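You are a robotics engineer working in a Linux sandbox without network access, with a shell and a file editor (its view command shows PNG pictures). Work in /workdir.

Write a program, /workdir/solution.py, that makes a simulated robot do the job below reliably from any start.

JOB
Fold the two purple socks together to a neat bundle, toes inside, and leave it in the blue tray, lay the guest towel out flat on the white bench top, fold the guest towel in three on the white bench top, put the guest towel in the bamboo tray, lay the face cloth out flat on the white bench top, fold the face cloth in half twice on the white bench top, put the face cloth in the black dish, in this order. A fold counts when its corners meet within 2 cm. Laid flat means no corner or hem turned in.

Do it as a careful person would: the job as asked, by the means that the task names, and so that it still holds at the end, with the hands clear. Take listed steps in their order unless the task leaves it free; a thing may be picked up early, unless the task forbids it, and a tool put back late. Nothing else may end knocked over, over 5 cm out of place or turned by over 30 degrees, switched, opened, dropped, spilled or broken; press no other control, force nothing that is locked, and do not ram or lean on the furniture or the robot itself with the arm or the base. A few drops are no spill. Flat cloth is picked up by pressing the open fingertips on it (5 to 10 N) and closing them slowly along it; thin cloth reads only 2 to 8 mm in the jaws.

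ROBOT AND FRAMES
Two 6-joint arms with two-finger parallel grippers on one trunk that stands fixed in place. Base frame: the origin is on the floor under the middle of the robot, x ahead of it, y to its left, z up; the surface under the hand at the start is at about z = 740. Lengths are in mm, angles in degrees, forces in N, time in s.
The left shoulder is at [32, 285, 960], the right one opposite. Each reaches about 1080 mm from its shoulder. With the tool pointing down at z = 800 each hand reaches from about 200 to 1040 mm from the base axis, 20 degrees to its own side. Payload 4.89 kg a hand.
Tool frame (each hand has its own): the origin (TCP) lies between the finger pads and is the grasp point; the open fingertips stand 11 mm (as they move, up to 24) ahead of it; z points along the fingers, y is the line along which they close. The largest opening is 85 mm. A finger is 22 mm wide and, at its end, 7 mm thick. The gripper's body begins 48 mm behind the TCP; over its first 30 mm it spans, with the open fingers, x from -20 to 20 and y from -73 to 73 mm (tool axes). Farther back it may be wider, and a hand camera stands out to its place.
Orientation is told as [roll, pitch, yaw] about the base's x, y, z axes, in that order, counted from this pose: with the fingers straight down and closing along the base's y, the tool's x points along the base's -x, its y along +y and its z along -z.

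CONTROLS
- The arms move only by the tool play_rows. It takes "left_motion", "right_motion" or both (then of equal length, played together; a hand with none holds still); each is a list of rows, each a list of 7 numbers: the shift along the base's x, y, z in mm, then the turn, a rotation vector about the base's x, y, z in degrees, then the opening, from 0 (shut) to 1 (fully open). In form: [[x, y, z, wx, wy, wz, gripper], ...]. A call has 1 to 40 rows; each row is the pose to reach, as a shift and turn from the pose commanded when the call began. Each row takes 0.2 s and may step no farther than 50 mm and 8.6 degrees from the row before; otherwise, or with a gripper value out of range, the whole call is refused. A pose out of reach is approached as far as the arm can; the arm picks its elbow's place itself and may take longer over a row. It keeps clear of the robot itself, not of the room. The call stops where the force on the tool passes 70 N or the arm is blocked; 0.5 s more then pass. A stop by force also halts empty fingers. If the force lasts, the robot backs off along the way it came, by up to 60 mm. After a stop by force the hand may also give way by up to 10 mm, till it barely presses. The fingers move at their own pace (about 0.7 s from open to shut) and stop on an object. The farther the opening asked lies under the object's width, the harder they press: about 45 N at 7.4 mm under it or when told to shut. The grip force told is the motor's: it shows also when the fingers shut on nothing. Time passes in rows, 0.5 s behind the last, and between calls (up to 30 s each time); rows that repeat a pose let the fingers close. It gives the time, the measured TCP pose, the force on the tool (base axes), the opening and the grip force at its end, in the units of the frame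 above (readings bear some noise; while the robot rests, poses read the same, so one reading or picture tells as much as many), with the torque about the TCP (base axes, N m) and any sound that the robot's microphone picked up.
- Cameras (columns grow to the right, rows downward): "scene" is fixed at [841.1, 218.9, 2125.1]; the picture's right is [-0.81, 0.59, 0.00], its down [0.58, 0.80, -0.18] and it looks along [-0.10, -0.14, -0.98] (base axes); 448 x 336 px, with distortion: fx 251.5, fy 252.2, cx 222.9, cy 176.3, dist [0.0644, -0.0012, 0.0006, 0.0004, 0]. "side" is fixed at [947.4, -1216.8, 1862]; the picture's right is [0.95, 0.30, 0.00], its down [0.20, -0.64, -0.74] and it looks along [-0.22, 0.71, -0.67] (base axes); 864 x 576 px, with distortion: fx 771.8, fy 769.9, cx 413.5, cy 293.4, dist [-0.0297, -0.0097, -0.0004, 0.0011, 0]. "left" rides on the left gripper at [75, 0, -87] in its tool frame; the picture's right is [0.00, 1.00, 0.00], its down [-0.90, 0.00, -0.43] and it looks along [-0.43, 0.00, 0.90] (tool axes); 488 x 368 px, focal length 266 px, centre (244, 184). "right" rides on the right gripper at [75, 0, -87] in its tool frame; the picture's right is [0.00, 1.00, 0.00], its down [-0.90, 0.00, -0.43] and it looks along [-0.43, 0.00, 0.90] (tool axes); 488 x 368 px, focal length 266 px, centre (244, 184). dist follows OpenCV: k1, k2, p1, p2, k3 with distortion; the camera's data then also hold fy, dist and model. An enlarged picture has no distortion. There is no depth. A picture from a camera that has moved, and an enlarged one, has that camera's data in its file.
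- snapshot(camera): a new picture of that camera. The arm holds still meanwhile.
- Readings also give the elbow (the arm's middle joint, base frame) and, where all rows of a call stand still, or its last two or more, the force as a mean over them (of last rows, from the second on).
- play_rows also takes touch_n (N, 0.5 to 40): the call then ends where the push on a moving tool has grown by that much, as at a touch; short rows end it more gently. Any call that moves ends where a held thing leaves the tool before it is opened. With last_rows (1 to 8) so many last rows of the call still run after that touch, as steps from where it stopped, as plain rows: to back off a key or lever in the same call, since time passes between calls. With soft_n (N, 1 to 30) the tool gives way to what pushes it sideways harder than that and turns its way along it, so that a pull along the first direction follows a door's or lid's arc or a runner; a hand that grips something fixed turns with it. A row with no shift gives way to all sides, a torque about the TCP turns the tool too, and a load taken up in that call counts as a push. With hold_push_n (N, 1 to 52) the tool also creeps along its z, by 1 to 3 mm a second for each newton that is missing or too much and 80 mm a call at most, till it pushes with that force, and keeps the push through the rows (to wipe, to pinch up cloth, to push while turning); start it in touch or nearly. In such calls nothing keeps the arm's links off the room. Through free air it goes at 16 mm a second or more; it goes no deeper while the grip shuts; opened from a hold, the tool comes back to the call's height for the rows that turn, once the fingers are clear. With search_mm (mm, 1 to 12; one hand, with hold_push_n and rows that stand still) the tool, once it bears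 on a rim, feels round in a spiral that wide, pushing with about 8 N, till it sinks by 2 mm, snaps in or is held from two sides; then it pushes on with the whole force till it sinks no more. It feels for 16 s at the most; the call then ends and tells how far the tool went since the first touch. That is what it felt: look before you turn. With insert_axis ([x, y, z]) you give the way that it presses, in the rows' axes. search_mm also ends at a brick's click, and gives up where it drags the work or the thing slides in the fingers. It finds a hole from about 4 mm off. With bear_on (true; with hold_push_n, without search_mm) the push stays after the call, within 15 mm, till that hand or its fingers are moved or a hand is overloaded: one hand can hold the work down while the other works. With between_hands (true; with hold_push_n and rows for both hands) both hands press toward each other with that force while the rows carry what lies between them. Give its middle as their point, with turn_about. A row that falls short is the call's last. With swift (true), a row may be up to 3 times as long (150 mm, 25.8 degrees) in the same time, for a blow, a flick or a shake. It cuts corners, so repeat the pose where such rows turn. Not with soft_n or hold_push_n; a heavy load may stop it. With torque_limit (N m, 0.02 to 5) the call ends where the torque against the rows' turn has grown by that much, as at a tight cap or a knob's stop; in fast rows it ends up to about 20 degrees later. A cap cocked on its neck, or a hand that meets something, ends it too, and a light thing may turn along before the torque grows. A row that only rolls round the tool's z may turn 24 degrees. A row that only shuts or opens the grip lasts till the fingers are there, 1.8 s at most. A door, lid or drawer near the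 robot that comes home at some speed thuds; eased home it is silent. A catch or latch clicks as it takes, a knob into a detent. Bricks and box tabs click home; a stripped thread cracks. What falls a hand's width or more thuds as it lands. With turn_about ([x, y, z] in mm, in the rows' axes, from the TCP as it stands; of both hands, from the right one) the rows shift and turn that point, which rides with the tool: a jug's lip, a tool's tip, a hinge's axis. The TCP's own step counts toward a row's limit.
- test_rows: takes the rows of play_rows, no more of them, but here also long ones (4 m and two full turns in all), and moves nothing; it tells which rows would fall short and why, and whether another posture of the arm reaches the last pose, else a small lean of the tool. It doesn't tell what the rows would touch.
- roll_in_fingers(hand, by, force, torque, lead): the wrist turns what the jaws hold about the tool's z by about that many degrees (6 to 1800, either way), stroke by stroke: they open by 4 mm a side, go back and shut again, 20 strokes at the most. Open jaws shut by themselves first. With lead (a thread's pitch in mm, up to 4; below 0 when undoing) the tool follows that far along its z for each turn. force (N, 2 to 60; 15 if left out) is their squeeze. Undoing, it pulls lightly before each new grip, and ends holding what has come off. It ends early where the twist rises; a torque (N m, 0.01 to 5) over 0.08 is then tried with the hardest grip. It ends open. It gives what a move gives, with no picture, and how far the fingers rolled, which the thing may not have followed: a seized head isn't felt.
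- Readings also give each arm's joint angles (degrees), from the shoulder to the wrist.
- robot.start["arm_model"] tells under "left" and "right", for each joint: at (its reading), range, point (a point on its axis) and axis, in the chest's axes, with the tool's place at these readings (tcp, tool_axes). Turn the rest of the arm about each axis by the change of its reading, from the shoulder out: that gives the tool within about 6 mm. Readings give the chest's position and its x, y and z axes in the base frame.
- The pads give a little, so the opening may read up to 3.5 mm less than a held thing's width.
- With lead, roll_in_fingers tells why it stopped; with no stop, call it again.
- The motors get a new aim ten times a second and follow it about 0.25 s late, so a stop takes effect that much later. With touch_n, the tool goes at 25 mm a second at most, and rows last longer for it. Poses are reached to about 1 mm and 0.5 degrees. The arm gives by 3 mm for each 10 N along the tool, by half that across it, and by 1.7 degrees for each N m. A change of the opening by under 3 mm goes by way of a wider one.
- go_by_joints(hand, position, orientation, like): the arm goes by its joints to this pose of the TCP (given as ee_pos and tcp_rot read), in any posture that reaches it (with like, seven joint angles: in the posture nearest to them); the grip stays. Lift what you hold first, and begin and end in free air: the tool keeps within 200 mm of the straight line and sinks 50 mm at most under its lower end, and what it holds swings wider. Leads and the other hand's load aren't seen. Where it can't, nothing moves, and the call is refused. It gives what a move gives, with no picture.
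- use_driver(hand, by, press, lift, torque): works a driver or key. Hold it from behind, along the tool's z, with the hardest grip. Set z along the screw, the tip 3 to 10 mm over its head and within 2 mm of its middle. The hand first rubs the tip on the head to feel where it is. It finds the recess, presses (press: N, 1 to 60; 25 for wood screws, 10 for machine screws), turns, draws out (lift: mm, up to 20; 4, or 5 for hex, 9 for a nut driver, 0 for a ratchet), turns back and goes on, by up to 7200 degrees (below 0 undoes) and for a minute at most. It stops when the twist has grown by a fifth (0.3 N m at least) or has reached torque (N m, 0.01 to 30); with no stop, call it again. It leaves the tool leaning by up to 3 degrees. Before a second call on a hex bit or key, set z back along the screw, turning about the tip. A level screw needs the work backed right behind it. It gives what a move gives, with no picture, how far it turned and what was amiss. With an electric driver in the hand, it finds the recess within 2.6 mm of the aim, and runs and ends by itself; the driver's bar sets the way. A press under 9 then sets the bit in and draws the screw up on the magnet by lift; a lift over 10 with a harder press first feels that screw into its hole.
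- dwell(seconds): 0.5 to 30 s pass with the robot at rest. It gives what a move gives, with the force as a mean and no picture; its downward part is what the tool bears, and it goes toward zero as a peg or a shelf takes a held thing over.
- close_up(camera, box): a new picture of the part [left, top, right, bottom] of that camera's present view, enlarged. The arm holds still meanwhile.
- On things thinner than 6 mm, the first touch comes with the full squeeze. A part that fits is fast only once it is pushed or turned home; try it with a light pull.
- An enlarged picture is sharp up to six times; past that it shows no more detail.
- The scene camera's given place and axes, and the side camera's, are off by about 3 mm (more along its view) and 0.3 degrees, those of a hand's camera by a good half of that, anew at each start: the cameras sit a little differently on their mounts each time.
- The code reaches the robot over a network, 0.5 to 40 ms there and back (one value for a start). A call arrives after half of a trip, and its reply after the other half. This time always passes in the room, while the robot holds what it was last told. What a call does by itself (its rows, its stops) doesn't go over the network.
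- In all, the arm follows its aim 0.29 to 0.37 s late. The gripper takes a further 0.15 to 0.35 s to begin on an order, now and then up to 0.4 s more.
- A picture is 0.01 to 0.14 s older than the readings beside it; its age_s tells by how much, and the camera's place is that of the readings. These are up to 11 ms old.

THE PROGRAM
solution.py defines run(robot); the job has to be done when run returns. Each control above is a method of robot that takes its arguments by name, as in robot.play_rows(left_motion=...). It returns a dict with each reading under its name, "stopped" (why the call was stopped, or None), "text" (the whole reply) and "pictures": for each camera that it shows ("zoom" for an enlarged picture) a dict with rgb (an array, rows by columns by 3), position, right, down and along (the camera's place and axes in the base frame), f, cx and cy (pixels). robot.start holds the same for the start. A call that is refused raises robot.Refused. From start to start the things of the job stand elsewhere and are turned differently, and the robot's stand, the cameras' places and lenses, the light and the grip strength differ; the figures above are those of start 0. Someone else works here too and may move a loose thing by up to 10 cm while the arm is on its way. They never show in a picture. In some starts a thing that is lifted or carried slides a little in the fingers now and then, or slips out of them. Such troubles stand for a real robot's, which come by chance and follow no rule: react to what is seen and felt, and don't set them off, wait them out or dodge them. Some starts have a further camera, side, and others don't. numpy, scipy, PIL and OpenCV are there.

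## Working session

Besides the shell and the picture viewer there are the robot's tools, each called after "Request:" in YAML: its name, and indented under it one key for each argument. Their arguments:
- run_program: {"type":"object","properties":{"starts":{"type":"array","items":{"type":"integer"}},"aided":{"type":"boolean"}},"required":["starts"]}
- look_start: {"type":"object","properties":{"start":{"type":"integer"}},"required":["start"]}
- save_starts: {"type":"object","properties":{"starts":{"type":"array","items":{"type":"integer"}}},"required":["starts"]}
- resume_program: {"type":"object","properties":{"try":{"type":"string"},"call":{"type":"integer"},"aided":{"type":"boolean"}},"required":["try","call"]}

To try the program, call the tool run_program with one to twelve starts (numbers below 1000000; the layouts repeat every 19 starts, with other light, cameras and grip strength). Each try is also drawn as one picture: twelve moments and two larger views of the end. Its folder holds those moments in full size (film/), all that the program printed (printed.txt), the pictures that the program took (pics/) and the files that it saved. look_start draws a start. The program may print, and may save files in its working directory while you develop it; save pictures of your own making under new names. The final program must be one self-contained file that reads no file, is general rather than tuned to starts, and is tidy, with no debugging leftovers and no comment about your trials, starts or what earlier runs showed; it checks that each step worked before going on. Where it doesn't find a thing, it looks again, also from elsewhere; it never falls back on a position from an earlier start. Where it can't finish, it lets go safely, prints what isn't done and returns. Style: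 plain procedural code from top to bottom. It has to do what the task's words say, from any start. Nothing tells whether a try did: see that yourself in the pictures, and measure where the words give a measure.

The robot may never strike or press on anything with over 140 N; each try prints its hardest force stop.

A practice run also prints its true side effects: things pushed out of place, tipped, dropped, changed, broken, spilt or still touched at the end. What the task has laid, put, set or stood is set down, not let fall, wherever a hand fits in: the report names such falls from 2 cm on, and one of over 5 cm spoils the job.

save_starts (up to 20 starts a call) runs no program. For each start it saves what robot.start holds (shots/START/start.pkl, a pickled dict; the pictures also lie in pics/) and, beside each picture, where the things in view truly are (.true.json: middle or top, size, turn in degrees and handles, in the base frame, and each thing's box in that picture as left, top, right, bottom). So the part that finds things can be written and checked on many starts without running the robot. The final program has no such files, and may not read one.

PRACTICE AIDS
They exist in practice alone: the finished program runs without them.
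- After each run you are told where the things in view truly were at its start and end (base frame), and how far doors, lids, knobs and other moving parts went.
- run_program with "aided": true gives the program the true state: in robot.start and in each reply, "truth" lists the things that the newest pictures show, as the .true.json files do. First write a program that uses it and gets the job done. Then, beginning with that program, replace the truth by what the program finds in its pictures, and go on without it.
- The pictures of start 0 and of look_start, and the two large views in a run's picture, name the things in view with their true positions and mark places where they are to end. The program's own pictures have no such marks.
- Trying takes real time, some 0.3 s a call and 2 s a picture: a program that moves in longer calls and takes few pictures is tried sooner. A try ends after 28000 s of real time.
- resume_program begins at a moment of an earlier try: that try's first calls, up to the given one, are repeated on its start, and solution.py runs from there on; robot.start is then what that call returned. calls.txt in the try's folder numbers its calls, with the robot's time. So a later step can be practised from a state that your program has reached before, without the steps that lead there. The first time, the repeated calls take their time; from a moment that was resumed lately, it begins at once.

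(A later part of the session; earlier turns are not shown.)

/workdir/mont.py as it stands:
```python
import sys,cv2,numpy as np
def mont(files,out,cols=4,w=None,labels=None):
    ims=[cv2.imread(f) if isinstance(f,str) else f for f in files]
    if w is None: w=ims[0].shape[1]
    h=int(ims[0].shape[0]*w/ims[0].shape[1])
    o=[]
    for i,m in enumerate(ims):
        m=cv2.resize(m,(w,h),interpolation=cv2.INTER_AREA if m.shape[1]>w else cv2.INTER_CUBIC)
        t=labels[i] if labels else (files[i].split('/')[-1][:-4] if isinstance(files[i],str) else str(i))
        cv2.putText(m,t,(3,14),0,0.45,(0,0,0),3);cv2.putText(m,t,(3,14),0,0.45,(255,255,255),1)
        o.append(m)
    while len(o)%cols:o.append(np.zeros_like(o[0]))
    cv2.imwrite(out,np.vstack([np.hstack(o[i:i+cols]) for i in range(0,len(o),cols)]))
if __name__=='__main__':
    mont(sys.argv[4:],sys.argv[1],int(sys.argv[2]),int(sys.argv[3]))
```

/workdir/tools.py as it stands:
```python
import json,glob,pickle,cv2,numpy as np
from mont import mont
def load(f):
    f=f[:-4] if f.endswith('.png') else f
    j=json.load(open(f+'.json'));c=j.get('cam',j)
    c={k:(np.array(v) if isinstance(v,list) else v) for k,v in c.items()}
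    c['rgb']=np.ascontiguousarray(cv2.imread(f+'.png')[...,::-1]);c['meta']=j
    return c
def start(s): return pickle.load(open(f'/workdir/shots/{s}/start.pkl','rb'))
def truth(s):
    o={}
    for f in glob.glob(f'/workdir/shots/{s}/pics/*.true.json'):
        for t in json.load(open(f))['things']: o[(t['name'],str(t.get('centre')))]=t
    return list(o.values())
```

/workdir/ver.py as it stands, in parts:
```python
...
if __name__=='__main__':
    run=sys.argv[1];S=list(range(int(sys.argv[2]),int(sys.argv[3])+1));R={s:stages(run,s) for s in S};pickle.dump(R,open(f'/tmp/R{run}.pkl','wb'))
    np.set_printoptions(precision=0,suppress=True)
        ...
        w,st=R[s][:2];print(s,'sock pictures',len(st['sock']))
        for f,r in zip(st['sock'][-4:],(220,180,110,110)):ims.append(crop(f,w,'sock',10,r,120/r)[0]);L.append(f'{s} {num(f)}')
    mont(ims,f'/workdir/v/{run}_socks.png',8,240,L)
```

Request:
run_program:
  starts: [532,533,534,535,536,537,538,539,540,541,542,543]

```text
start 532: the program ran to its end; ended at 958 s after 418 calls; force stops 0; side effects: none; picture: runs/026_start532/film.png
truly, at the start (base frame, mm): sock tray top [717.0, 523.0, 745.0], turned -87.0 degrees; purple sock middle [669.0, -16.0, 742.0]; purple sock middle [927.0, -29.0, 742.0]; guest towel middle [737.0, -423.0, 777.0]; white bench top top [938.0, 33.0, 740.0], turned -90.0 degrees; bath tray top [941.0, 442.0, 745.0], turned -89.0 degrees; face cloth middle [853.0, -410.0, 767.0]; cloth dish top [708.0, 313.0, 745.0], turned -90.0 degrees; black dish middle [708.0, 313.0, 751.0], turned -90.0 degrees; brown laundry basket middle [771.0, -367.0, 772.0], turned -90.0 degrees
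truly, at the end (base frame, mm): sock tray top [717.0, 523.0, 745.0], turned -87.0 degrees; purple sock middle [720.0, 518.0, 763.0]; purple sock middle [727.0, 518.0, 761.0]; guest towel middle [944.0, 458.0, 754.0]; white bench top top [938.0, 33.0, 740.0], turned -90.0 degrees; bath tray top [941.0, 442.0, 745.0], turned -89.0 degrees; face cloth middle [715.0, 315.0, 758.0]; cloth dish top [708.0, 313.0, 745.0], turned -90.0 degrees; black dish middle [708.0, 313.0, 751.0], turned -90.0 degrees; brown laundry basket middle [771.0, -367.0, 772.0], turned -90.0 degrees; blue tray middle [717.0, 523.0, 756.0], turned -87.0 degrees; bamboo tray middle [941.0, 442.0, 753.0], turned -89.0 degrees; room door lever middle [399.0, 672.0, 1021.0], turned to -0.0 degrees (shut 0.0, open 40.0)
truly, parts that move: room door lever turns from 0 (shut) to 40 (open) degrees: -0 at the start, -0 to -0 on the way, -0 at the end
Trying again: the cloth slipped or the arm was stopped
Trying again: the cloth slipped or the arm was stopped
Trying again: the cloth slipped or the arm was stopped
Trying again: the fingers did not get the cloth
Done.

start 533: the program ran to its end; ended at 688 s after 298 calls; force stops 0; side effects: none; picture: runs/026_start533/film.png
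truly, at the start (base frame, mm): sock tray top [703.0, 524.0, 745.0], turned -86.0 degrees; purple sock middle [668.0, -38.0, 742.0]; purple sock middle [927.0, -12.0, 742.0]; guest towel middle [737.0, -440.0, 777.0]; white bench top top [938.0, 33.0, 740.0], turned -90.0 degrees; bath tray top [949.0, 407.0, 745.0], turned -86.0 degrees; face cloth middle [854.0, -431.0, 767.0]; cloth dish top [708.0, 313.0, 745.0], turned -90.0 degrees; brown laundry basket middle [774.0, -385.0, 772.0], turned -93.0 degrees; black dish middle [708.0, 313.0, 751.0], turned -90.0 degrees; blue tray middle [703.0, 524.0, 756.0], turned -86.0 degrees
truly, at the end (base frame, mm): sock tray top [703.0, 524.0, 745.0], turned -86.0 degrees; purple sock middle [719.0, 521.0, 764.0]; purple sock middle [720.0, 523.0, 762.0]; guest towel middle [954.0, 417.0, 754.0]; white bench top top [938.0, 33.0, 740.0], turned -90.0 degrees; bath tray top [949.0, 407.0, 745.0], turned -86.0 degrees; face cloth middle [715.0, 311.0, 758.0]; cloth dish top [708.0, 313.0, 745.0], turned -90.0 degrees; black dish middle [708.0, 313.0, 751.0], turned -90.0 degrees; brown laundry basket middle [774.0, -385.0, 772.0], turned -93.0 degrees; blue tray middle [703.0, 524.0, 756.0], turned -86.0 degrees; bamboo tray middle [949.0, 407.0, 753.0], turned -86.0 degrees; room door lever middle [399.0, 672.0, 1021.0], turned to -0.0 degrees (shut 0.0, open 40.0)
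truly, parts that move: room door lever turns from 0 (shut) to 40 (open) degrees: -0 at the start, -0 to -0 on the way, -0 at the end
Trying again: the corners do not meet
Done.

start 534: the program ran to its end; ended at 993 s after 438 calls; force stops 0; side effects: none; picture: runs/026_start534/film.png
truly, at the start (base frame, mm): sock tray top [708.0, 523.0, 745.0], turned -92.0 degrees; purple sock middle [928.0, -10.0, 742.0]; purple sock middle [718.0, 14.0, 742.0]; guest towel middle [756.0, -446.0, 777.0]; white bench top top [938.0, 33.0, 740.0], turned -90.0 degrees; bath tray top [935.0, 418.0, 745.0], turned -87.0 degrees; face cloth middle [873.0, -431.0, 767.0]; cloth dish top [708.0, 313.0, 745.0], turned -90.0 degrees; brown laundry basket middle [790.0, -389.0, 772.0], turned -89.0 degrees; black dish middle [708.0, 313.0, 751.0], turned -90.0 degrees
truly, at the end (base frame, mm): sock tray top [708.0, 523.0, 745.0], turned -92.0 degrees; purple sock middle [709.0, 514.0, 761.0]; purple sock middle [716.0, 511.0, 763.0]; guest towel middle [939.0, 414.0, 755.0]; white bench top top [938.0, 33.0, 740.0], turned -90.0 degrees; bath tray top [935.0, 418.0, 745.0], turned -87.0 degrees; face cloth middle [706.0, 314.0, 757.0]; cloth dish top [708.0, 313.0, 745.0], turned -90.0 degrees; black dish middle [708.0, 313.0, 751.0], turned -90.0 degrees; brown laundry basket middle [790.0, -389.0, 772.0], turned -89.0 degrees; blue tray middle [708.0, 523.0, 756.0], turned -92.0 degrees; bamboo tray middle [935.0, 418.0, 753.0], turned -87.0 degrees; room door lever middle [399.0, 672.0, 1021.0], turned to -0.0 degrees (shut 0.0, open 40.0)
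truly, parts that move: room door lever turns from 0 (shut) to 40 (open) degrees: -0 at the start, -0 to -0 on the way, -0 at the end
Trying again: the next corner does not show
Trying again: the corners do not meet
Trying again: the fingers did not get the cloth
Trying again: the cloth slipped
Trying again: the cloth slipped or the arm was stopped
Done.

start 535: the program ran to its end; ended at 686 s after 302 calls; force stops 0; side effects: none; picture: runs/026_start535/film.png
truly, at the start (base frame, mm): sock tray top [698.0, 516.0, 745.0], turned -89.0 degrees; purple sock middle [717.0, -14.0, 742.0]; purple sock middle [878.0, -21.0, 743.0]; guest towel middle [808.0, -448.0, 777.0]; white bench top top [938.0, 33.0, 740.0], turned -90.0 degrees; bath tray top [937.0, 426.0, 745.0], turned -87.0 degrees; face cloth middle [925.0, -434.0, 767.0]; cloth dish top [708.0, 313.0, 745.0], turned -90.0 degrees; black dish middle [708.0, 313.0, 751.0], turned -90.0 degrees; blue tray middle [698.0, 516.0, 756.0], turned -89.0 degrees; brown laundry basket middle [842.0, -391.0, 772.0], turned -90.0 degrees; bamboo tray middle [937.0, 426.0, 753.0], turned -87.0 degrees
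truly, at the end (base frame, mm): sock tray top [698.0, 516.0, 745.0], turned -89.0 degrees; purple sock middle [694.0, 512.0, 760.0]; purple sock middle [693.0, 510.0, 761.0]; guest towel middle [938.0, 439.0, 754.0]; white bench top top [938.0, 33.0, 740.0], turned -90.0 degrees; bath tray top [937.0, 426.0, 745.0], turned -87.0 degrees; face cloth middle [704.0, 313.0, 757.0]; cloth dish top [708.0, 313.0, 745.0], turned -90.0 degrees; black dish middle [708.0, 313.0, 751.0], turned -90.0 degrees; brown laundry basket middle [842.0, -391.0, 772.0], turned -90.0 degrees; blue tray middle [698.0, 516.0, 756.0], turned -89.0 degrees; bamboo tray middle [937.0, 426.0, 753.0], turned -87.0 degrees; room door lever middle [399.0, 672.0, 1021.0], turned to -0.0 degrees (shut 0.0, open 40.0)
truly, parts that move: room door lever turns from 0 (shut) to 40 (open) degrees: -0 at the start, -0 to -0 on the way, -0 at the end
Done.

start 536: the program ran to its end; ended at 576 s after 247 calls; force stops 0; side effects: none; picture: runs/026_start536/film.png
truly, at the start (base frame, mm): sock tray top [698.0, 517.0, 745.0], turned -84.0 degrees; purple sock middle [927.0, -27.0, 742.0]; purple sock middle [669.0, 11.0, 742.0]; guest towel middle [751.0, -444.0, 777.0]; white bench top top [938.0, 33.0, 740.0], turned -90.0 degrees; bath tray top [940.0, 401.0, 745.0], turned -88.0 degrees; face cloth middle [867.0, -424.0, 767.0]; cloth dish top [708.0, 313.0, 745.0], turned -90.0 degrees; brown laundry basket middle [782.0, -386.0, 772.0], turned -87.0 degrees; black dish middle [708.0, 313.0, 751.0], turned -90.0 degrees
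truly, at the end (base frame, mm): sock tray top [698.0, 517.0, 745.0], turned -84.0 degrees; purple sock middle [702.0, 518.0, 763.0]; purple sock middle [700.0, 517.0, 762.0]; guest towel middle [948.0, 409.0, 755.0]; white bench top top [938.0, 33.0, 740.0], turned -90.0 degrees; bath tray top [940.0, 401.0, 745.0], turned -88.0 degrees; face cloth middle [712.0, 318.0, 758.0]; cloth dish top [708.0, 313.0, 745.0], turned -90.0 degrees; black dish middle [708.0, 313.0, 751.0], turned -90.0 degrees; brown laundry basket middle [778.0, -389.0, 772.0], turned -86.0 degrees; blue tray middle [698.0, 517.0, 756.0], turned -84.0 degrees; bamboo tray middle [940.0, 401.0, 753.0], turned -88.0 degrees; room door lever middle [399.0, 672.0, 1021.0], turned to -0.0 degrees (shut 0.0, open 40.0)
truly, parts that move: room door lever turns from 0 (shut) to 40 (open) degrees: -0 at the start, -0 to -0 on the way, -0 at the end
Done.

start 537: the program ran to its end; ended at 2025 s after 869 calls; force stops 0; side effects: none; picture: runs/026_start537/film.png
truly, at the start (base frame, mm): sock tray top [718.0, 524.0, 745.0], turned -89.0 degrees; purple sock middle [928.0, -23.0, 742.0]; purple sock middle [717.0, -5.0, 742.0]; guest towel middle [738.0, -444.0, 777.0]; white bench top top [938.0, 33.0, 740.0], turned -90.0 degrees; bath tray top [933.0, 410.0, 745.0], turned -93.0 degrees; face cloth middle [855.0, -431.0, 767.0]; cloth dish top [708.0, 313.0, 745.0], turned -90.0 degrees; black dish middle [708.0, 313.0, 751.0], turned -90.0 degrees; brown laundry basket middle [772.0, -388.0, 772.0], turned -90.0 degrees
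truly, at the end (base frame, mm): sock tray top [718.0, 524.0, 745.0], turned -89.0 degrees; purple sock middle [711.0, 514.0, 759.0]; purple sock middle [722.0, 512.0, 762.0]; guest towel middle [925.0, 398.0, 755.0]; white bench top top [938.0, 33.0, 740.0], turned -90.0 degrees; bath tray top [933.0, 410.0, 745.0], turned -93.0 degrees; face cloth middle [714.0, 311.0, 757.0]; cloth dish top [708.0, 313.0, 745.0], turned -90.0 degrees; black dish middle [708.0, 313.0, 751.0], turned -90.0 degrees; brown laundry basket middle [772.0, -388.0, 772.0], turned -90.0 degrees; blue tray middle [718.0, 524.0, 756.0], turned -89.0 degrees; bamboo tray middle [933.0, 410.0, 753.0], turned -93.0 degrees
truly, parts that move: room door lever turns from 0 (shut) to 40 (open) degrees: -0 at the start, -0 to -0 on the way, -0 at the end
Trying again: the corners do not meet
Trying again: a hem is turned back or falls short
Trying again: the corners do not meet
Trying again: the corners do not meet
Trying again: the corners do not meet
Trying again: the corners do not meet
Trying again: the fingers did not get the cloth
Done.

start 538: the program ran to its end; ended at 1174 s after 502 calls; force stops 0; side effects: none; picture: runs/026_start538/film.png
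truly, at the start (base frame, mm): sock tray top [705.0, 520.0, 745.0], turned -89.0 degrees; purple sock middle [878.0, -24.0, 742.0]; purple sock middle [668.0, 25.0, 742.0]; guest towel middle [769.0, -444.0, 777.0]; white bench top top [938.0, 33.0, 740.0], turned -90.0 degrees; bath tray top [932.0, 420.0, 745.0], turned -86.0 degrees; face cloth middle [885.0, -430.0, 767.0]; cloth dish top [708.0, 313.0, 745.0], turned -90.0 degrees; brown laundry basket middle [803.0, -387.0, 772.0], turned -90.0 degrees; black dish middle [708.0, 313.0, 751.0], turned -90.0 degrees
truly, at the end (base frame, mm): sock tray top [705.0, 520.0, 745.0], turned -89.0 degrees; purple sock middle [681.0, 508.0, 761.0]; purple sock middle [682.0, 509.0, 761.0]; guest towel middle [936.0, 420.0, 754.0]; white bench top top [938.0, 33.0, 740.0], turned -90.0 degrees; bath tray top [932.0, 420.0, 745.0], turned -86.0 degrees; face cloth middle [702.0, 312.0, 758.0]; cloth dish top [708.0, 313.0, 745.0], turned -90.0 degrees; black dish middle [708.0, 313.0, 751.0], turned -90.0 degrees; brown laundry basket middle [803.0, -387.0, 772.0], turned -90.0 degrees; blue tray middle [705.0, 520.0, 756.0], turned -89.0 degrees; bamboo tray middle [932.0, 420.0, 753.0], turned -86.0 degrees; room door lever middle [399.0, 672.0, 1021.0], turned to -0.0 degrees (shut 0.0, open 40.0)
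truly, parts that move: room door lever turns from 0 (shut) to 40 (open) degrees: -0 at the start, -0 to -0 on the way, -0 at the end
Trying again: no corner came to hand
Trying again: no corner came to hand
Trying again: a hem is turned back or falls short
Done.

start 539: the program ran to its end; ended at 846 s after 366 calls; force stops 0; side effects: none; picture: runs/026_start539/film.png
truly, at the start (base frame, mm): sock tray top [694.0, 521.0, 745.0], turned -85.0 degrees; purple sock middle [880.0, 8.0, 742.0]; purple sock middle [717.0, 1.0, 743.0]; guest towel middle [854.0, -418.0, 777.0]; white bench top top [938.0, 33.0, 740.0], turned -90.0 degrees; bath tray top [950.0, 431.0, 745.0], turned -97.0 degrees; face cloth middle [972.0, -418.0, 767.0]; cloth dish top [708.0, 313.0, 745.0], turned -90.0 degrees; black dish middle [708.0, 313.0, 751.0], turned -90.0 degrees; brown laundry basket middle [895.0, -366.0, 772.0], turned -97.0 degrees
truly, at the end (base frame, mm): sock tray top [694.0, 521.0, 745.0], turned -85.0 degrees; purple sock middle [714.0, 522.0, 763.0]; purple sock middle [719.0, 521.0, 761.0]; guest towel middle [959.0, 439.0, 754.0]; white bench top top [938.0, 33.0, 740.0], turned -90.0 degrees; bath tray top [950.0, 431.0, 745.0], turned -97.0 degrees; face cloth middle [706.0, 314.0, 758.0]; cloth dish top [708.0, 313.0, 745.0], turned -90.0 degrees; black dish middle [708.0, 313.0, 751.0], turned -90.0 degrees; blue tray middle [694.0, 521.0, 756.0], turned -85.0 degrees; brown laundry basket middle [895.0, -366.0, 772.0], turned -97.0 degrees; bamboo tray middle [950.0, 431.0, 753.0], turned -97.0 degrees; room door lever middle [399.0, 672.0, 1021.0], turned to -0.0 degrees (shut 0.0, open 40.0)
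truly, parts that move: room door lever turns from 0 (shut) to 40 (open) degrees: -0 at the start, -0 to -0 on the way, -0 at the end
Trying again: the corners do not meet
Done.

start 540: the program ran to its end; ended at 3565 s after 1429 calls; force stops 0; side effects: none; picture: runs/026_start540/film.png
truly, at the start (base frame, mm): sock tray top [739.0, 517.0, 745.0], turned -91.0 degrees; purple sock middle [928.0, -20.0, 742.0]; purple sock middle [717.0, 12.0, 742.0]; guest towel middle [826.0, -439.0, 777.0]; white bench top top [938.0, 33.0, 740.0], turned -90.0 degrees; bath tray top [951.0, 412.0, 745.0], turned -91.0 degrees; face cloth middle [944.0, -435.0, 767.0]; cloth dish top [708.0, 313.0, 745.0], turned -90.0 degrees; brown laundry basket middle [865.0, -385.0, 772.0], turned -95.0 degrees; black dish middle [708.0, 313.0, 751.0], turned -90.0 degrees
truly, at the end (base frame, mm): sock tray top [739.0, 517.0, 745.0], turned -91.0 degrees; purple sock middle [712.0, 511.0, 761.0]; purple sock middle [716.0, 511.0, 762.0]; guest towel middle [825.0, -8.0, 743.0]; white bench top top [938.0, 33.0, 740.0], turned -90.0 degrees; bath tray top [951.0, 412.0, 745.0], turned -91.0 degrees; face cloth middle [945.0, -435.0, 767.0]; cloth dish top [708.0, 313.0, 745.0], turned -90.0 degrees; black dish middle [708.0, 313.0, 751.0], turned -90.0 degrees; brown laundry basket middle [867.0, -385.0, 772.0], turned -96.0 degrees; blue tray middle [739.0, 517.0, 756.0], turned -91.0 degrees; bamboo tray middle [951.0, 412.0, 753.0], turned -91.0 degrees; room door lever middle [399.0, 672.0, 1021.0], turned to -0.0 degrees (shut 0.0, open 40.0)
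truly, parts that move: room door lever turns from 0 (shut) to 40 (open) degrees: -0 at the start, -0 to -0 on the way, -0 at the end
Trying again: no corner came to hand
Trying again: a hem is turned back or falls short
Trying again: the cloth slipped or the arm was stopped
Trying again: the next corner does not show
Trying again: the next corner does not show
Trying again: the cloth slipped or the arm was stopped
Trying again: the fingers did not get the cloth
Trying again: the next corner does not show
Trying again: the next corner does not show
Trying again: no corner came to hand
Trying again: the next corner does not show
Trying again: the next corner does not show
Trying again: it does not lie flat
Not done: the guest towel folded in the bamboo tray, the face cloth folded in the black dish - it does not lie flat

start 541: the program ran to its end; ended at 486 s after 215 calls; force stops 0; side effects: none; picture: runs/026_start541/film.png
truly, at the start (base frame, mm): sock tray top [712.0, 520.0, 745.0], turned -84.0 degrees; purple sock middle [718.0, -12.0, 742.0]; purple sock middle [927.0, -12.0, 742.0]; guest towel middle [786.0, -438.0, 777.0]; white bench top top [938.0, 33.0, 740.0], turned -90.0 degrees; bath tray top [945.0, 428.0, 745.0], turned -86.0 degrees; face cloth middle [903.0, -425.0, 767.0]; cloth dish top [708.0, 313.0, 745.0], turned -90.0 degrees; brown laundry basket middle [821.0, -382.0, 772.0], turned -90.0 degrees; black dish middle [708.0, 313.0, 751.0], turned -90.0 degrees; blue tray middle [712.0, 520.0, 756.0], turned -84.0 degrees
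truly, at the end (base frame, mm): sock tray top [712.0, 520.0, 745.0], turned -84.0 degrees; purple sock middle [699.0, 518.0, 763.0]; purple sock middle [694.0, 517.0, 761.0]; guest towel middle [951.0, 432.0, 754.0]; white bench top top [938.0, 33.0, 740.0], turned -90.0 degrees; bath tray top [945.0, 428.0, 745.0], turned -86.0 degrees; face cloth middle [710.0, 316.0, 758.0]; cloth dish top [708.0, 313.0, 745.0], turned -90.0 degrees; black dish middle [708.0, 313.0, 751.0], turned -90.0 degrees; brown laundry basket middle [821.0, -382.0, 772.0], turned -90.0 degrees; blue tray middle [712.0, 520.0, 756.0], turned -84.0 degrees; bamboo tray middle [945.0, 428.0, 753.0], turned -86.0 degrees; room door lever middle [399.0, 672.0, 1021.0], turned to -0.0 degrees (shut 0.0, open 40.0)
truly, parts that move: room door lever turns from 0 (shut) to 40 (open) degrees: -0 at the start, -0 to -0 on the way, -0 at the end
Done.

start 542: the program ran to its end; ended at 588 s after 267 calls; force stops 0; side effects: none; picture: runs/026_start542/film.png
truly, at the start (base frame, mm): sock tray top [696.0, 509.0, 745.0], turned -89.0 degrees; purple sock middle [718.0, 24.0, 742.0]; purple sock middle [879.0, -26.0, 743.0]; guest towel middle [730.0, -438.0, 777.0]; white bench top top [938.0, 33.0, 740.0], turned -90.0 degrees; bath tray top [932.0, 426.0, 745.0], turned -94.0 degrees; face cloth middle [846.0, -424.0, 767.0]; cloth dish top [708.0, 313.0, 745.0], turned -90.0 degrees; black dish middle [708.0, 313.0, 751.0], turned -90.0 degrees; brown laundry basket middle [764.0, -381.0, 772.0], turned -90.0 degrees
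truly, at the end (base frame, mm): sock tray top [696.0, 509.0, 745.0], turned -89.0 degrees; purple sock middle [685.0, 503.0, 761.0]; purple sock middle [686.0, 502.0, 762.0]; guest towel middle [944.0, 420.0, 756.0]; white bench top top [938.0, 33.0, 740.0], turned -90.0 degrees; bath tray top [932.0, 426.0, 745.0], turned -94.0 degrees; face cloth middle [716.0, 314.0, 758.0]; cloth dish top [708.0, 313.0, 745.0], turned -90.0 degrees; black dish middle [708.0, 313.0, 751.0], turned -90.0 degrees; brown laundry basket middle [764.0, -381.0, 772.0], turned -90.0 degrees; blue tray middle [696.0, 509.0, 756.0], turned -89.0 degrees; bamboo tray middle [932.0, 426.0, 753.0], turned -94.0 degrees
Trying again: the fingers did not get the cloth
Done.

start 543: the program ran to its end; ended at 859 s after 373 calls; force stops 0; side effects: none; picture: runs/026_start543/film.png
truly, at the start (base frame, mm): sock tray top [717.0, 513.0, 745.0], turned -91.0 degrees; purple sock middle [928.0, 5.0, 743.0]; purple sock middle [669.0, -10.0, 742.0]; guest towel middle [772.0, -437.0, 777.0]; white bench top top [938.0, 33.0, 740.0], turned -90.0 degrees; bath tray top [938.0, 405.0, 745.0], turned -86.0 degrees; face cloth middle [889.0, -429.0, 767.0]; cloth dish top [708.0, 313.0, 745.0], turned -90.0 degrees; black dish middle [708.0, 313.0, 751.0], turned -90.0 degrees; brown laundry basket middle [809.0, -382.0, 772.0], turned -93.0 degrees
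truly, at the end (base frame, mm): sock tray top [718.0, 513.0, 745.0], turned -91.0 degrees; purple sock middle [733.0, 505.0, 758.0]; purple sock middle [724.0, 507.0, 760.0]; guest towel middle [939.0, 410.0, 754.0]; white bench top top [938.0, 33.0, 740.0], turned -90.0 degrees; bath tray top [938.0, 405.0, 745.0], turned -86.0 degrees; face cloth middle [710.0, 319.0, 758.0]; cloth dish top [708.0, 313.0, 745.0], turned -90.0 degrees; black dish middle [708.0, 313.0, 751.0], turned -90.0 degrees; brown laundry basket middle [809.0, -382.0, 772.0], turned -93.0 degrees; blue tray middle [718.0, 513.0, 756.0], turned -91.0 degrees; bamboo tray middle [938.0, 405.0, 753.0], turned -86.0 degrees; room door lever middle [399.0, 672.0, 1021.0], turned to -0.0 degrees (shut 0.0, open 40.0)
truly, parts that move: room door lever turns from 0 (shut) to 40 (open) degrees: -0 at the start, -0 to -0 on the way, -0 at the end
Done.
```

```bash
cd /workdir && md5sum solution.py && for d in runs/026_start*; do ln -sfn /workdir/$d/pics keep/$(basename $d); done
sed 's/S=list(range(int(sys.argv\[2\]),int(sys.argv\[3\])+1))/S=[s for s in range(int(sys.argv[2]),int(sys.argv[3])+1) if s!=540]/; s/(220,180,110,110)/(180,110,110,110)/' ver.py > ver2.py && timeout 200 python ver2.py 026 532 543 | cut -c1-90 && python - <<'E'
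import cv2,numpy as np
for kind in ('towel','cloth'):
    I=[cv2.imread(f'/workdir/v/026_{kind}_{n}.png') for n in ('flat','fold1','fold2')]
    T=[cv2.resize(im[(i//4)*480:(i//4+1)*480,(i%4)*480:(i%4+1)*480],(280,280),interpolation=cv2.INTER_AREA) for i in range(12) for im in I]
    cv2.imwrite(f'/workdir/v/026_{kind}_stages.png',np.vstack([np.hstack(T[i:i+6]) for i in range(0,36,6)]))
for n in ('socks','towel_tray','cloth_tray'):
    cv2.imwrite(f'/workdir/v/026_{n}_s.png',cv2.resize(cv2.imread(f'/workdir/v/026_{n}.png'),(1600,1200),interpolation=cv2.INTER_AREA))
E
```

```text
89925243698979b64ad7655ca73ce1a7  solution.py
towel flat 532 [420. 418. 280. 276.] box [419. 280.] area% 98.4 edges 0
towel flat 533 [422. 420. 280. 279.] box [423. 282.] area% 100.0 edges 0
towel flat 534 [419. 418. 280. 277.] box [420. 280.] area% 98.9 edges 0
towel flat 535 [423. 423. 284. 279.] box [423. 284.] area% 100.3 edges 0
towel flat 536 [423. 420. 282. 277.] box [423. 282.] area% 99.6 edges 1
towel flat 537 [419. 420. 280. 276.] box [422. 280.] area% 98.9 edges 0
towel flat 538 [422. 421. 281. 279.] box [423. 281.] area% 99.9 edges 0
towel flat 539 [422. 422. 282. 281.] box [424. 282.] area% 100.6 edges 0
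towel flat 541 [424. 422. 281. 279.] box [425. 281.] area% 100.4 edges 0
towel flat 542 [415. 420. 279. 276.] box [420. 281.] area% 97.4 edges 0
towel flat 543 [419. 420. 281. 277.] box [421. 280.] area% 98.9 edges 4
towel fold1 532 [279. 276. 283. 276.] box [282. 282.] area% 65.7 edges 0
towel fold1 533 [281. 283. 287. 278.] box [284. 286.] area% 67.3 edges 0
towel fold1 534 [279. 279. 286. 276.] box [281. 285.] area% 66.4 edges 0
towel fold1 535 [280. 279. 286. 277.] box [282. 285.] area% 66.5 edges 0
towel fold1 536 [272. 271. 286. 276.] box [273. 285.] area% 64.7 edges 0
towel fold1 537 [275. 280. 286. 277.] box [282. 285.] area% 66.5 edges 0
towel fold1 538 [276. 281. 287. 278.] box [282. 286.] area% 66.6 edges 0
towel fold1 539 [283. 278. 288. 279.] box [285. 287.] area% 67.4 edges 0
towel fold1 541 [279. 278. 287. 276.] box [281. 287.] area% 66.6 edges 0
towel fold1 542 [272. 275. 286. 277.] box [274. 287.] area% 64.6 edges 0
towel fold1 543 [272. 274. 285. 276.] box [274. 284.] area% 64.4 edges 0
towel fold2 532 [141. 136. 281. 284.] box [141. 284.] area% 33.2 edges 0
towel fold2 533 [141. 141. 283. 289.] box [143. 288.] area% 34.2 edges 0
towel fold2 534 [143. 141. 281. 289.] box [144. 288.] area% 34.0 edges 0
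towel fold2 535 [140. 143. 284. 283.] box [143. 284.] area% 34.1 edges 0
towel fold2 536 [140. 137. 280. 291.] box [142. 290.] area% 32.9 edges 0
towel fold2 537 [149. 144. 282. 289.] box [149. 288.] area% 34.7 edges 0
towel fold2 538 [142. 137. 281. 287.] box [143. 286.] area% 33.8 edges 0
towel fold2 539 [143. 138. 283. 288.] box [142. 288.] area% 33.8 edges 0
towel fold2 541 [136. 137. 283. 290.] box [139. 289.] area% 33.2 edges 0
towel fold2 542 [141. 143. 281. 290.] box [142. 290.] area% 33.3 edges 0
towel fold2 543 [137. 139. 279. 289.] box [142. 288.] area% 32.9 edges 0
towel tray 532 [140. 136. 280. 279.] box [140. 280.] area% 32.3 edges 0
towel tray 533 [141. 141. 283. 283.] box [141. 284.] area% 33.5 edges 0
towel tray 534 [137. 138. 284. 282.] box [137. 283.] area% 32.4 edges 0
towel tray 535 [142. 142. 281. 281.] box [141. 283.] area% 33.1 edges 0
towel tray 536 [143. 133. 281. 282.] box [142. 281.] area% 32.7 edges 4
towel tray 537 [147. 142. 288. 284.] box [146. 289.] area% 34.3 edges 0
towel tray 538 [143. 138. 283. 284.] box [142. 284.] area% 33.4 edges 0
towel tray 539 [141. 135. 283. 286.] box [140. 285.] area% 32.8 edges 0
towel tray 541 [142. 135. 285. 283.] box [141. 285.] area% 32.9 edges 0
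towel tray 542 [135. 133. 282. 281.] box [135. 282.] area% 31.6 edges 0
towel tray 543 [139. 141. 283. 283.] box [141. 282.] area% 32.3 edges 0
cloth flat 532 [267. 268. 270. 268.] box [270. 269.] area% 97.9 edges 0
cloth flat 533 [269. 271. 271. 269.] box [271. 271.] area% 99.5 edges 0
cloth flat 534 [268. 268. 269. 268.] box [270. 270.] area% 98.0 edges 0
cloth flat 535 [269. 271. 272. 271.] box [272. 272.] area% 99.3 edges 0
cloth flat 536 [269. 271. 272. 269.] box [271. 272.] area% 99.2 edges 0
cloth flat 537 [270. 269. 270. 267.] box [271. 269.] area% 98.2 edges 0
cloth flat 538 [269. 271. 271. 268.] box [271. 270.] area% 99.2 edges 0
cloth flat 539 [271. 272. 271. 267.] box [274. 271.] area% 99.4 edges 0
cloth flat 541 [271. 271. 271. 270.] box [272. 271.] area% 99.7 edges 0
cloth flat 542 [269. 269. 271. 267.] box [271. 270.] area% 98.2 edges 0
cloth flat 543 [269. 265. 269. 264.] box [270. 268.] area% 96.8 edges 0
cloth fold1 532 [137. 133. 275. 273.] box [136. 276.] area% 49.6 edges 0
cloth fold1 533 [135. 135. 275. 273.] box [136. 275.] area% 50.1 edges 0
cloth fold1 534 [134. 135. 267. 271.] box [135. 272.] area% 48.8 edges 0
cloth fold1 535 [137. 138. 281. 276.] box [137. 280.] area% 50.8 edges 6
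cloth fold1 536 [137. 134. 278. 276.] box [136. 278.] area% 50.5 edges 0
cloth fold1 537 [134. 134. 273. 274.] box [136. 275.] area% 49.8 edges 0
cloth fold1 538 [136. 137. 277. 274.] box [137. 277.] area% 50.6 edges 0
cloth fold1 539 [135. 135. 275. 274.] box [135. 276.] area% 50.2 edges 0
cloth fold1 541 [135. 134. 279. 276.] box [134. 278.] area% 50.4 edges 0
cloth fold1 542 [135. 136. 273. 273.] box [136. 273.] area% 49.6 edges 0
cloth fold1 543 [136. 134. 272. 273.] box [135. 273.] area% 49.9 edges 0
cloth fold2 532 [136. 134. 142. 138.] box [135. 141.] area% 25.5 edges 0
cloth fold2 533 [139. 138. 137. 137.] box [138. 139.] area% 25.7 edges 0
cloth fold2 534 [134. 137. 133. 135.] box [136. 135.] area% 24.7 edges 0
cloth fold2 535 [139. 133. 145. 137.] box [138. 144.] area% 25.8 edges 5
cloth fold2 536 [140. 134. 139. 140.] box [139. 140.] area% 25.9 edges 0
cloth fold2 537 [135. 138. 136. 132.] box [136. 136.] area% 24.5 edges 0
cloth fold2 538 [136. 138. 139. 140.] box [137. 141.] area% 25.7 edges 0
cloth fold2 539 [138. 137. 139. 139.] box [137. 139.] area% 26.1 edges 0
cloth fold2 541 [137. 136. 140. 139.] box [136. 140.] area% 25.7 edges 0
cloth fold2 542 [139. 137. 136. 136.] box [138. 136.] area% 25.1 edges 0
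cloth fold2 543 [136. 138. 136. 135.] box [137. 136.] area% 25.0 edges 0
cloth tray 532 [142. 138. 143. 139.] box [140. 142.] area% 26.3 edges 0
cloth tray 533 [142. 139. 139. 138.] box [141. 139.] area% 26.0 edges 0
cloth tray 534 [142. 139. 141. 136.] box [141. 141.] area% 25.8 edges 0
cloth tray 535 [146. 137. 146. 139.] box [144. 146.] area% 26.7 edges 4
cloth tray 536 [143. 137. 143. 139.] box [142. 142.] area% 26.5 edges 0
cloth tray 537 [139. 139. 146. 135.] box [139. 144.] area% 26.1 edges 3
cloth tray 538 [144. 138. 142. 141.] box [142. 141.] area% 26.4 edges 0
cloth tray 539 [137. 141. 144. 137.] box [140. 143.] area% 26.3 edges 0
cloth tray 541 [139. 136. 145. 139.] box [138. 145.] area% 26.1 edges 0
cloth tray 542 [143. 139. 144. 138.] box [143. 143.] area% 26.3 edges 0
cloth tray 543 [142. 137. 139. 135.] box [141. 138.] area% 25.3 edges 0
532 sock pictures 6
533 sock pictures 6
534 sock pictures 6
535 sock pictures 8
536 sock pictures 8
537 sock pictures 7
538 sock pictures 7
539 sock pictures 6
541 sock pictures 6
542 sock pictures 8
543 sock pictures 6
```

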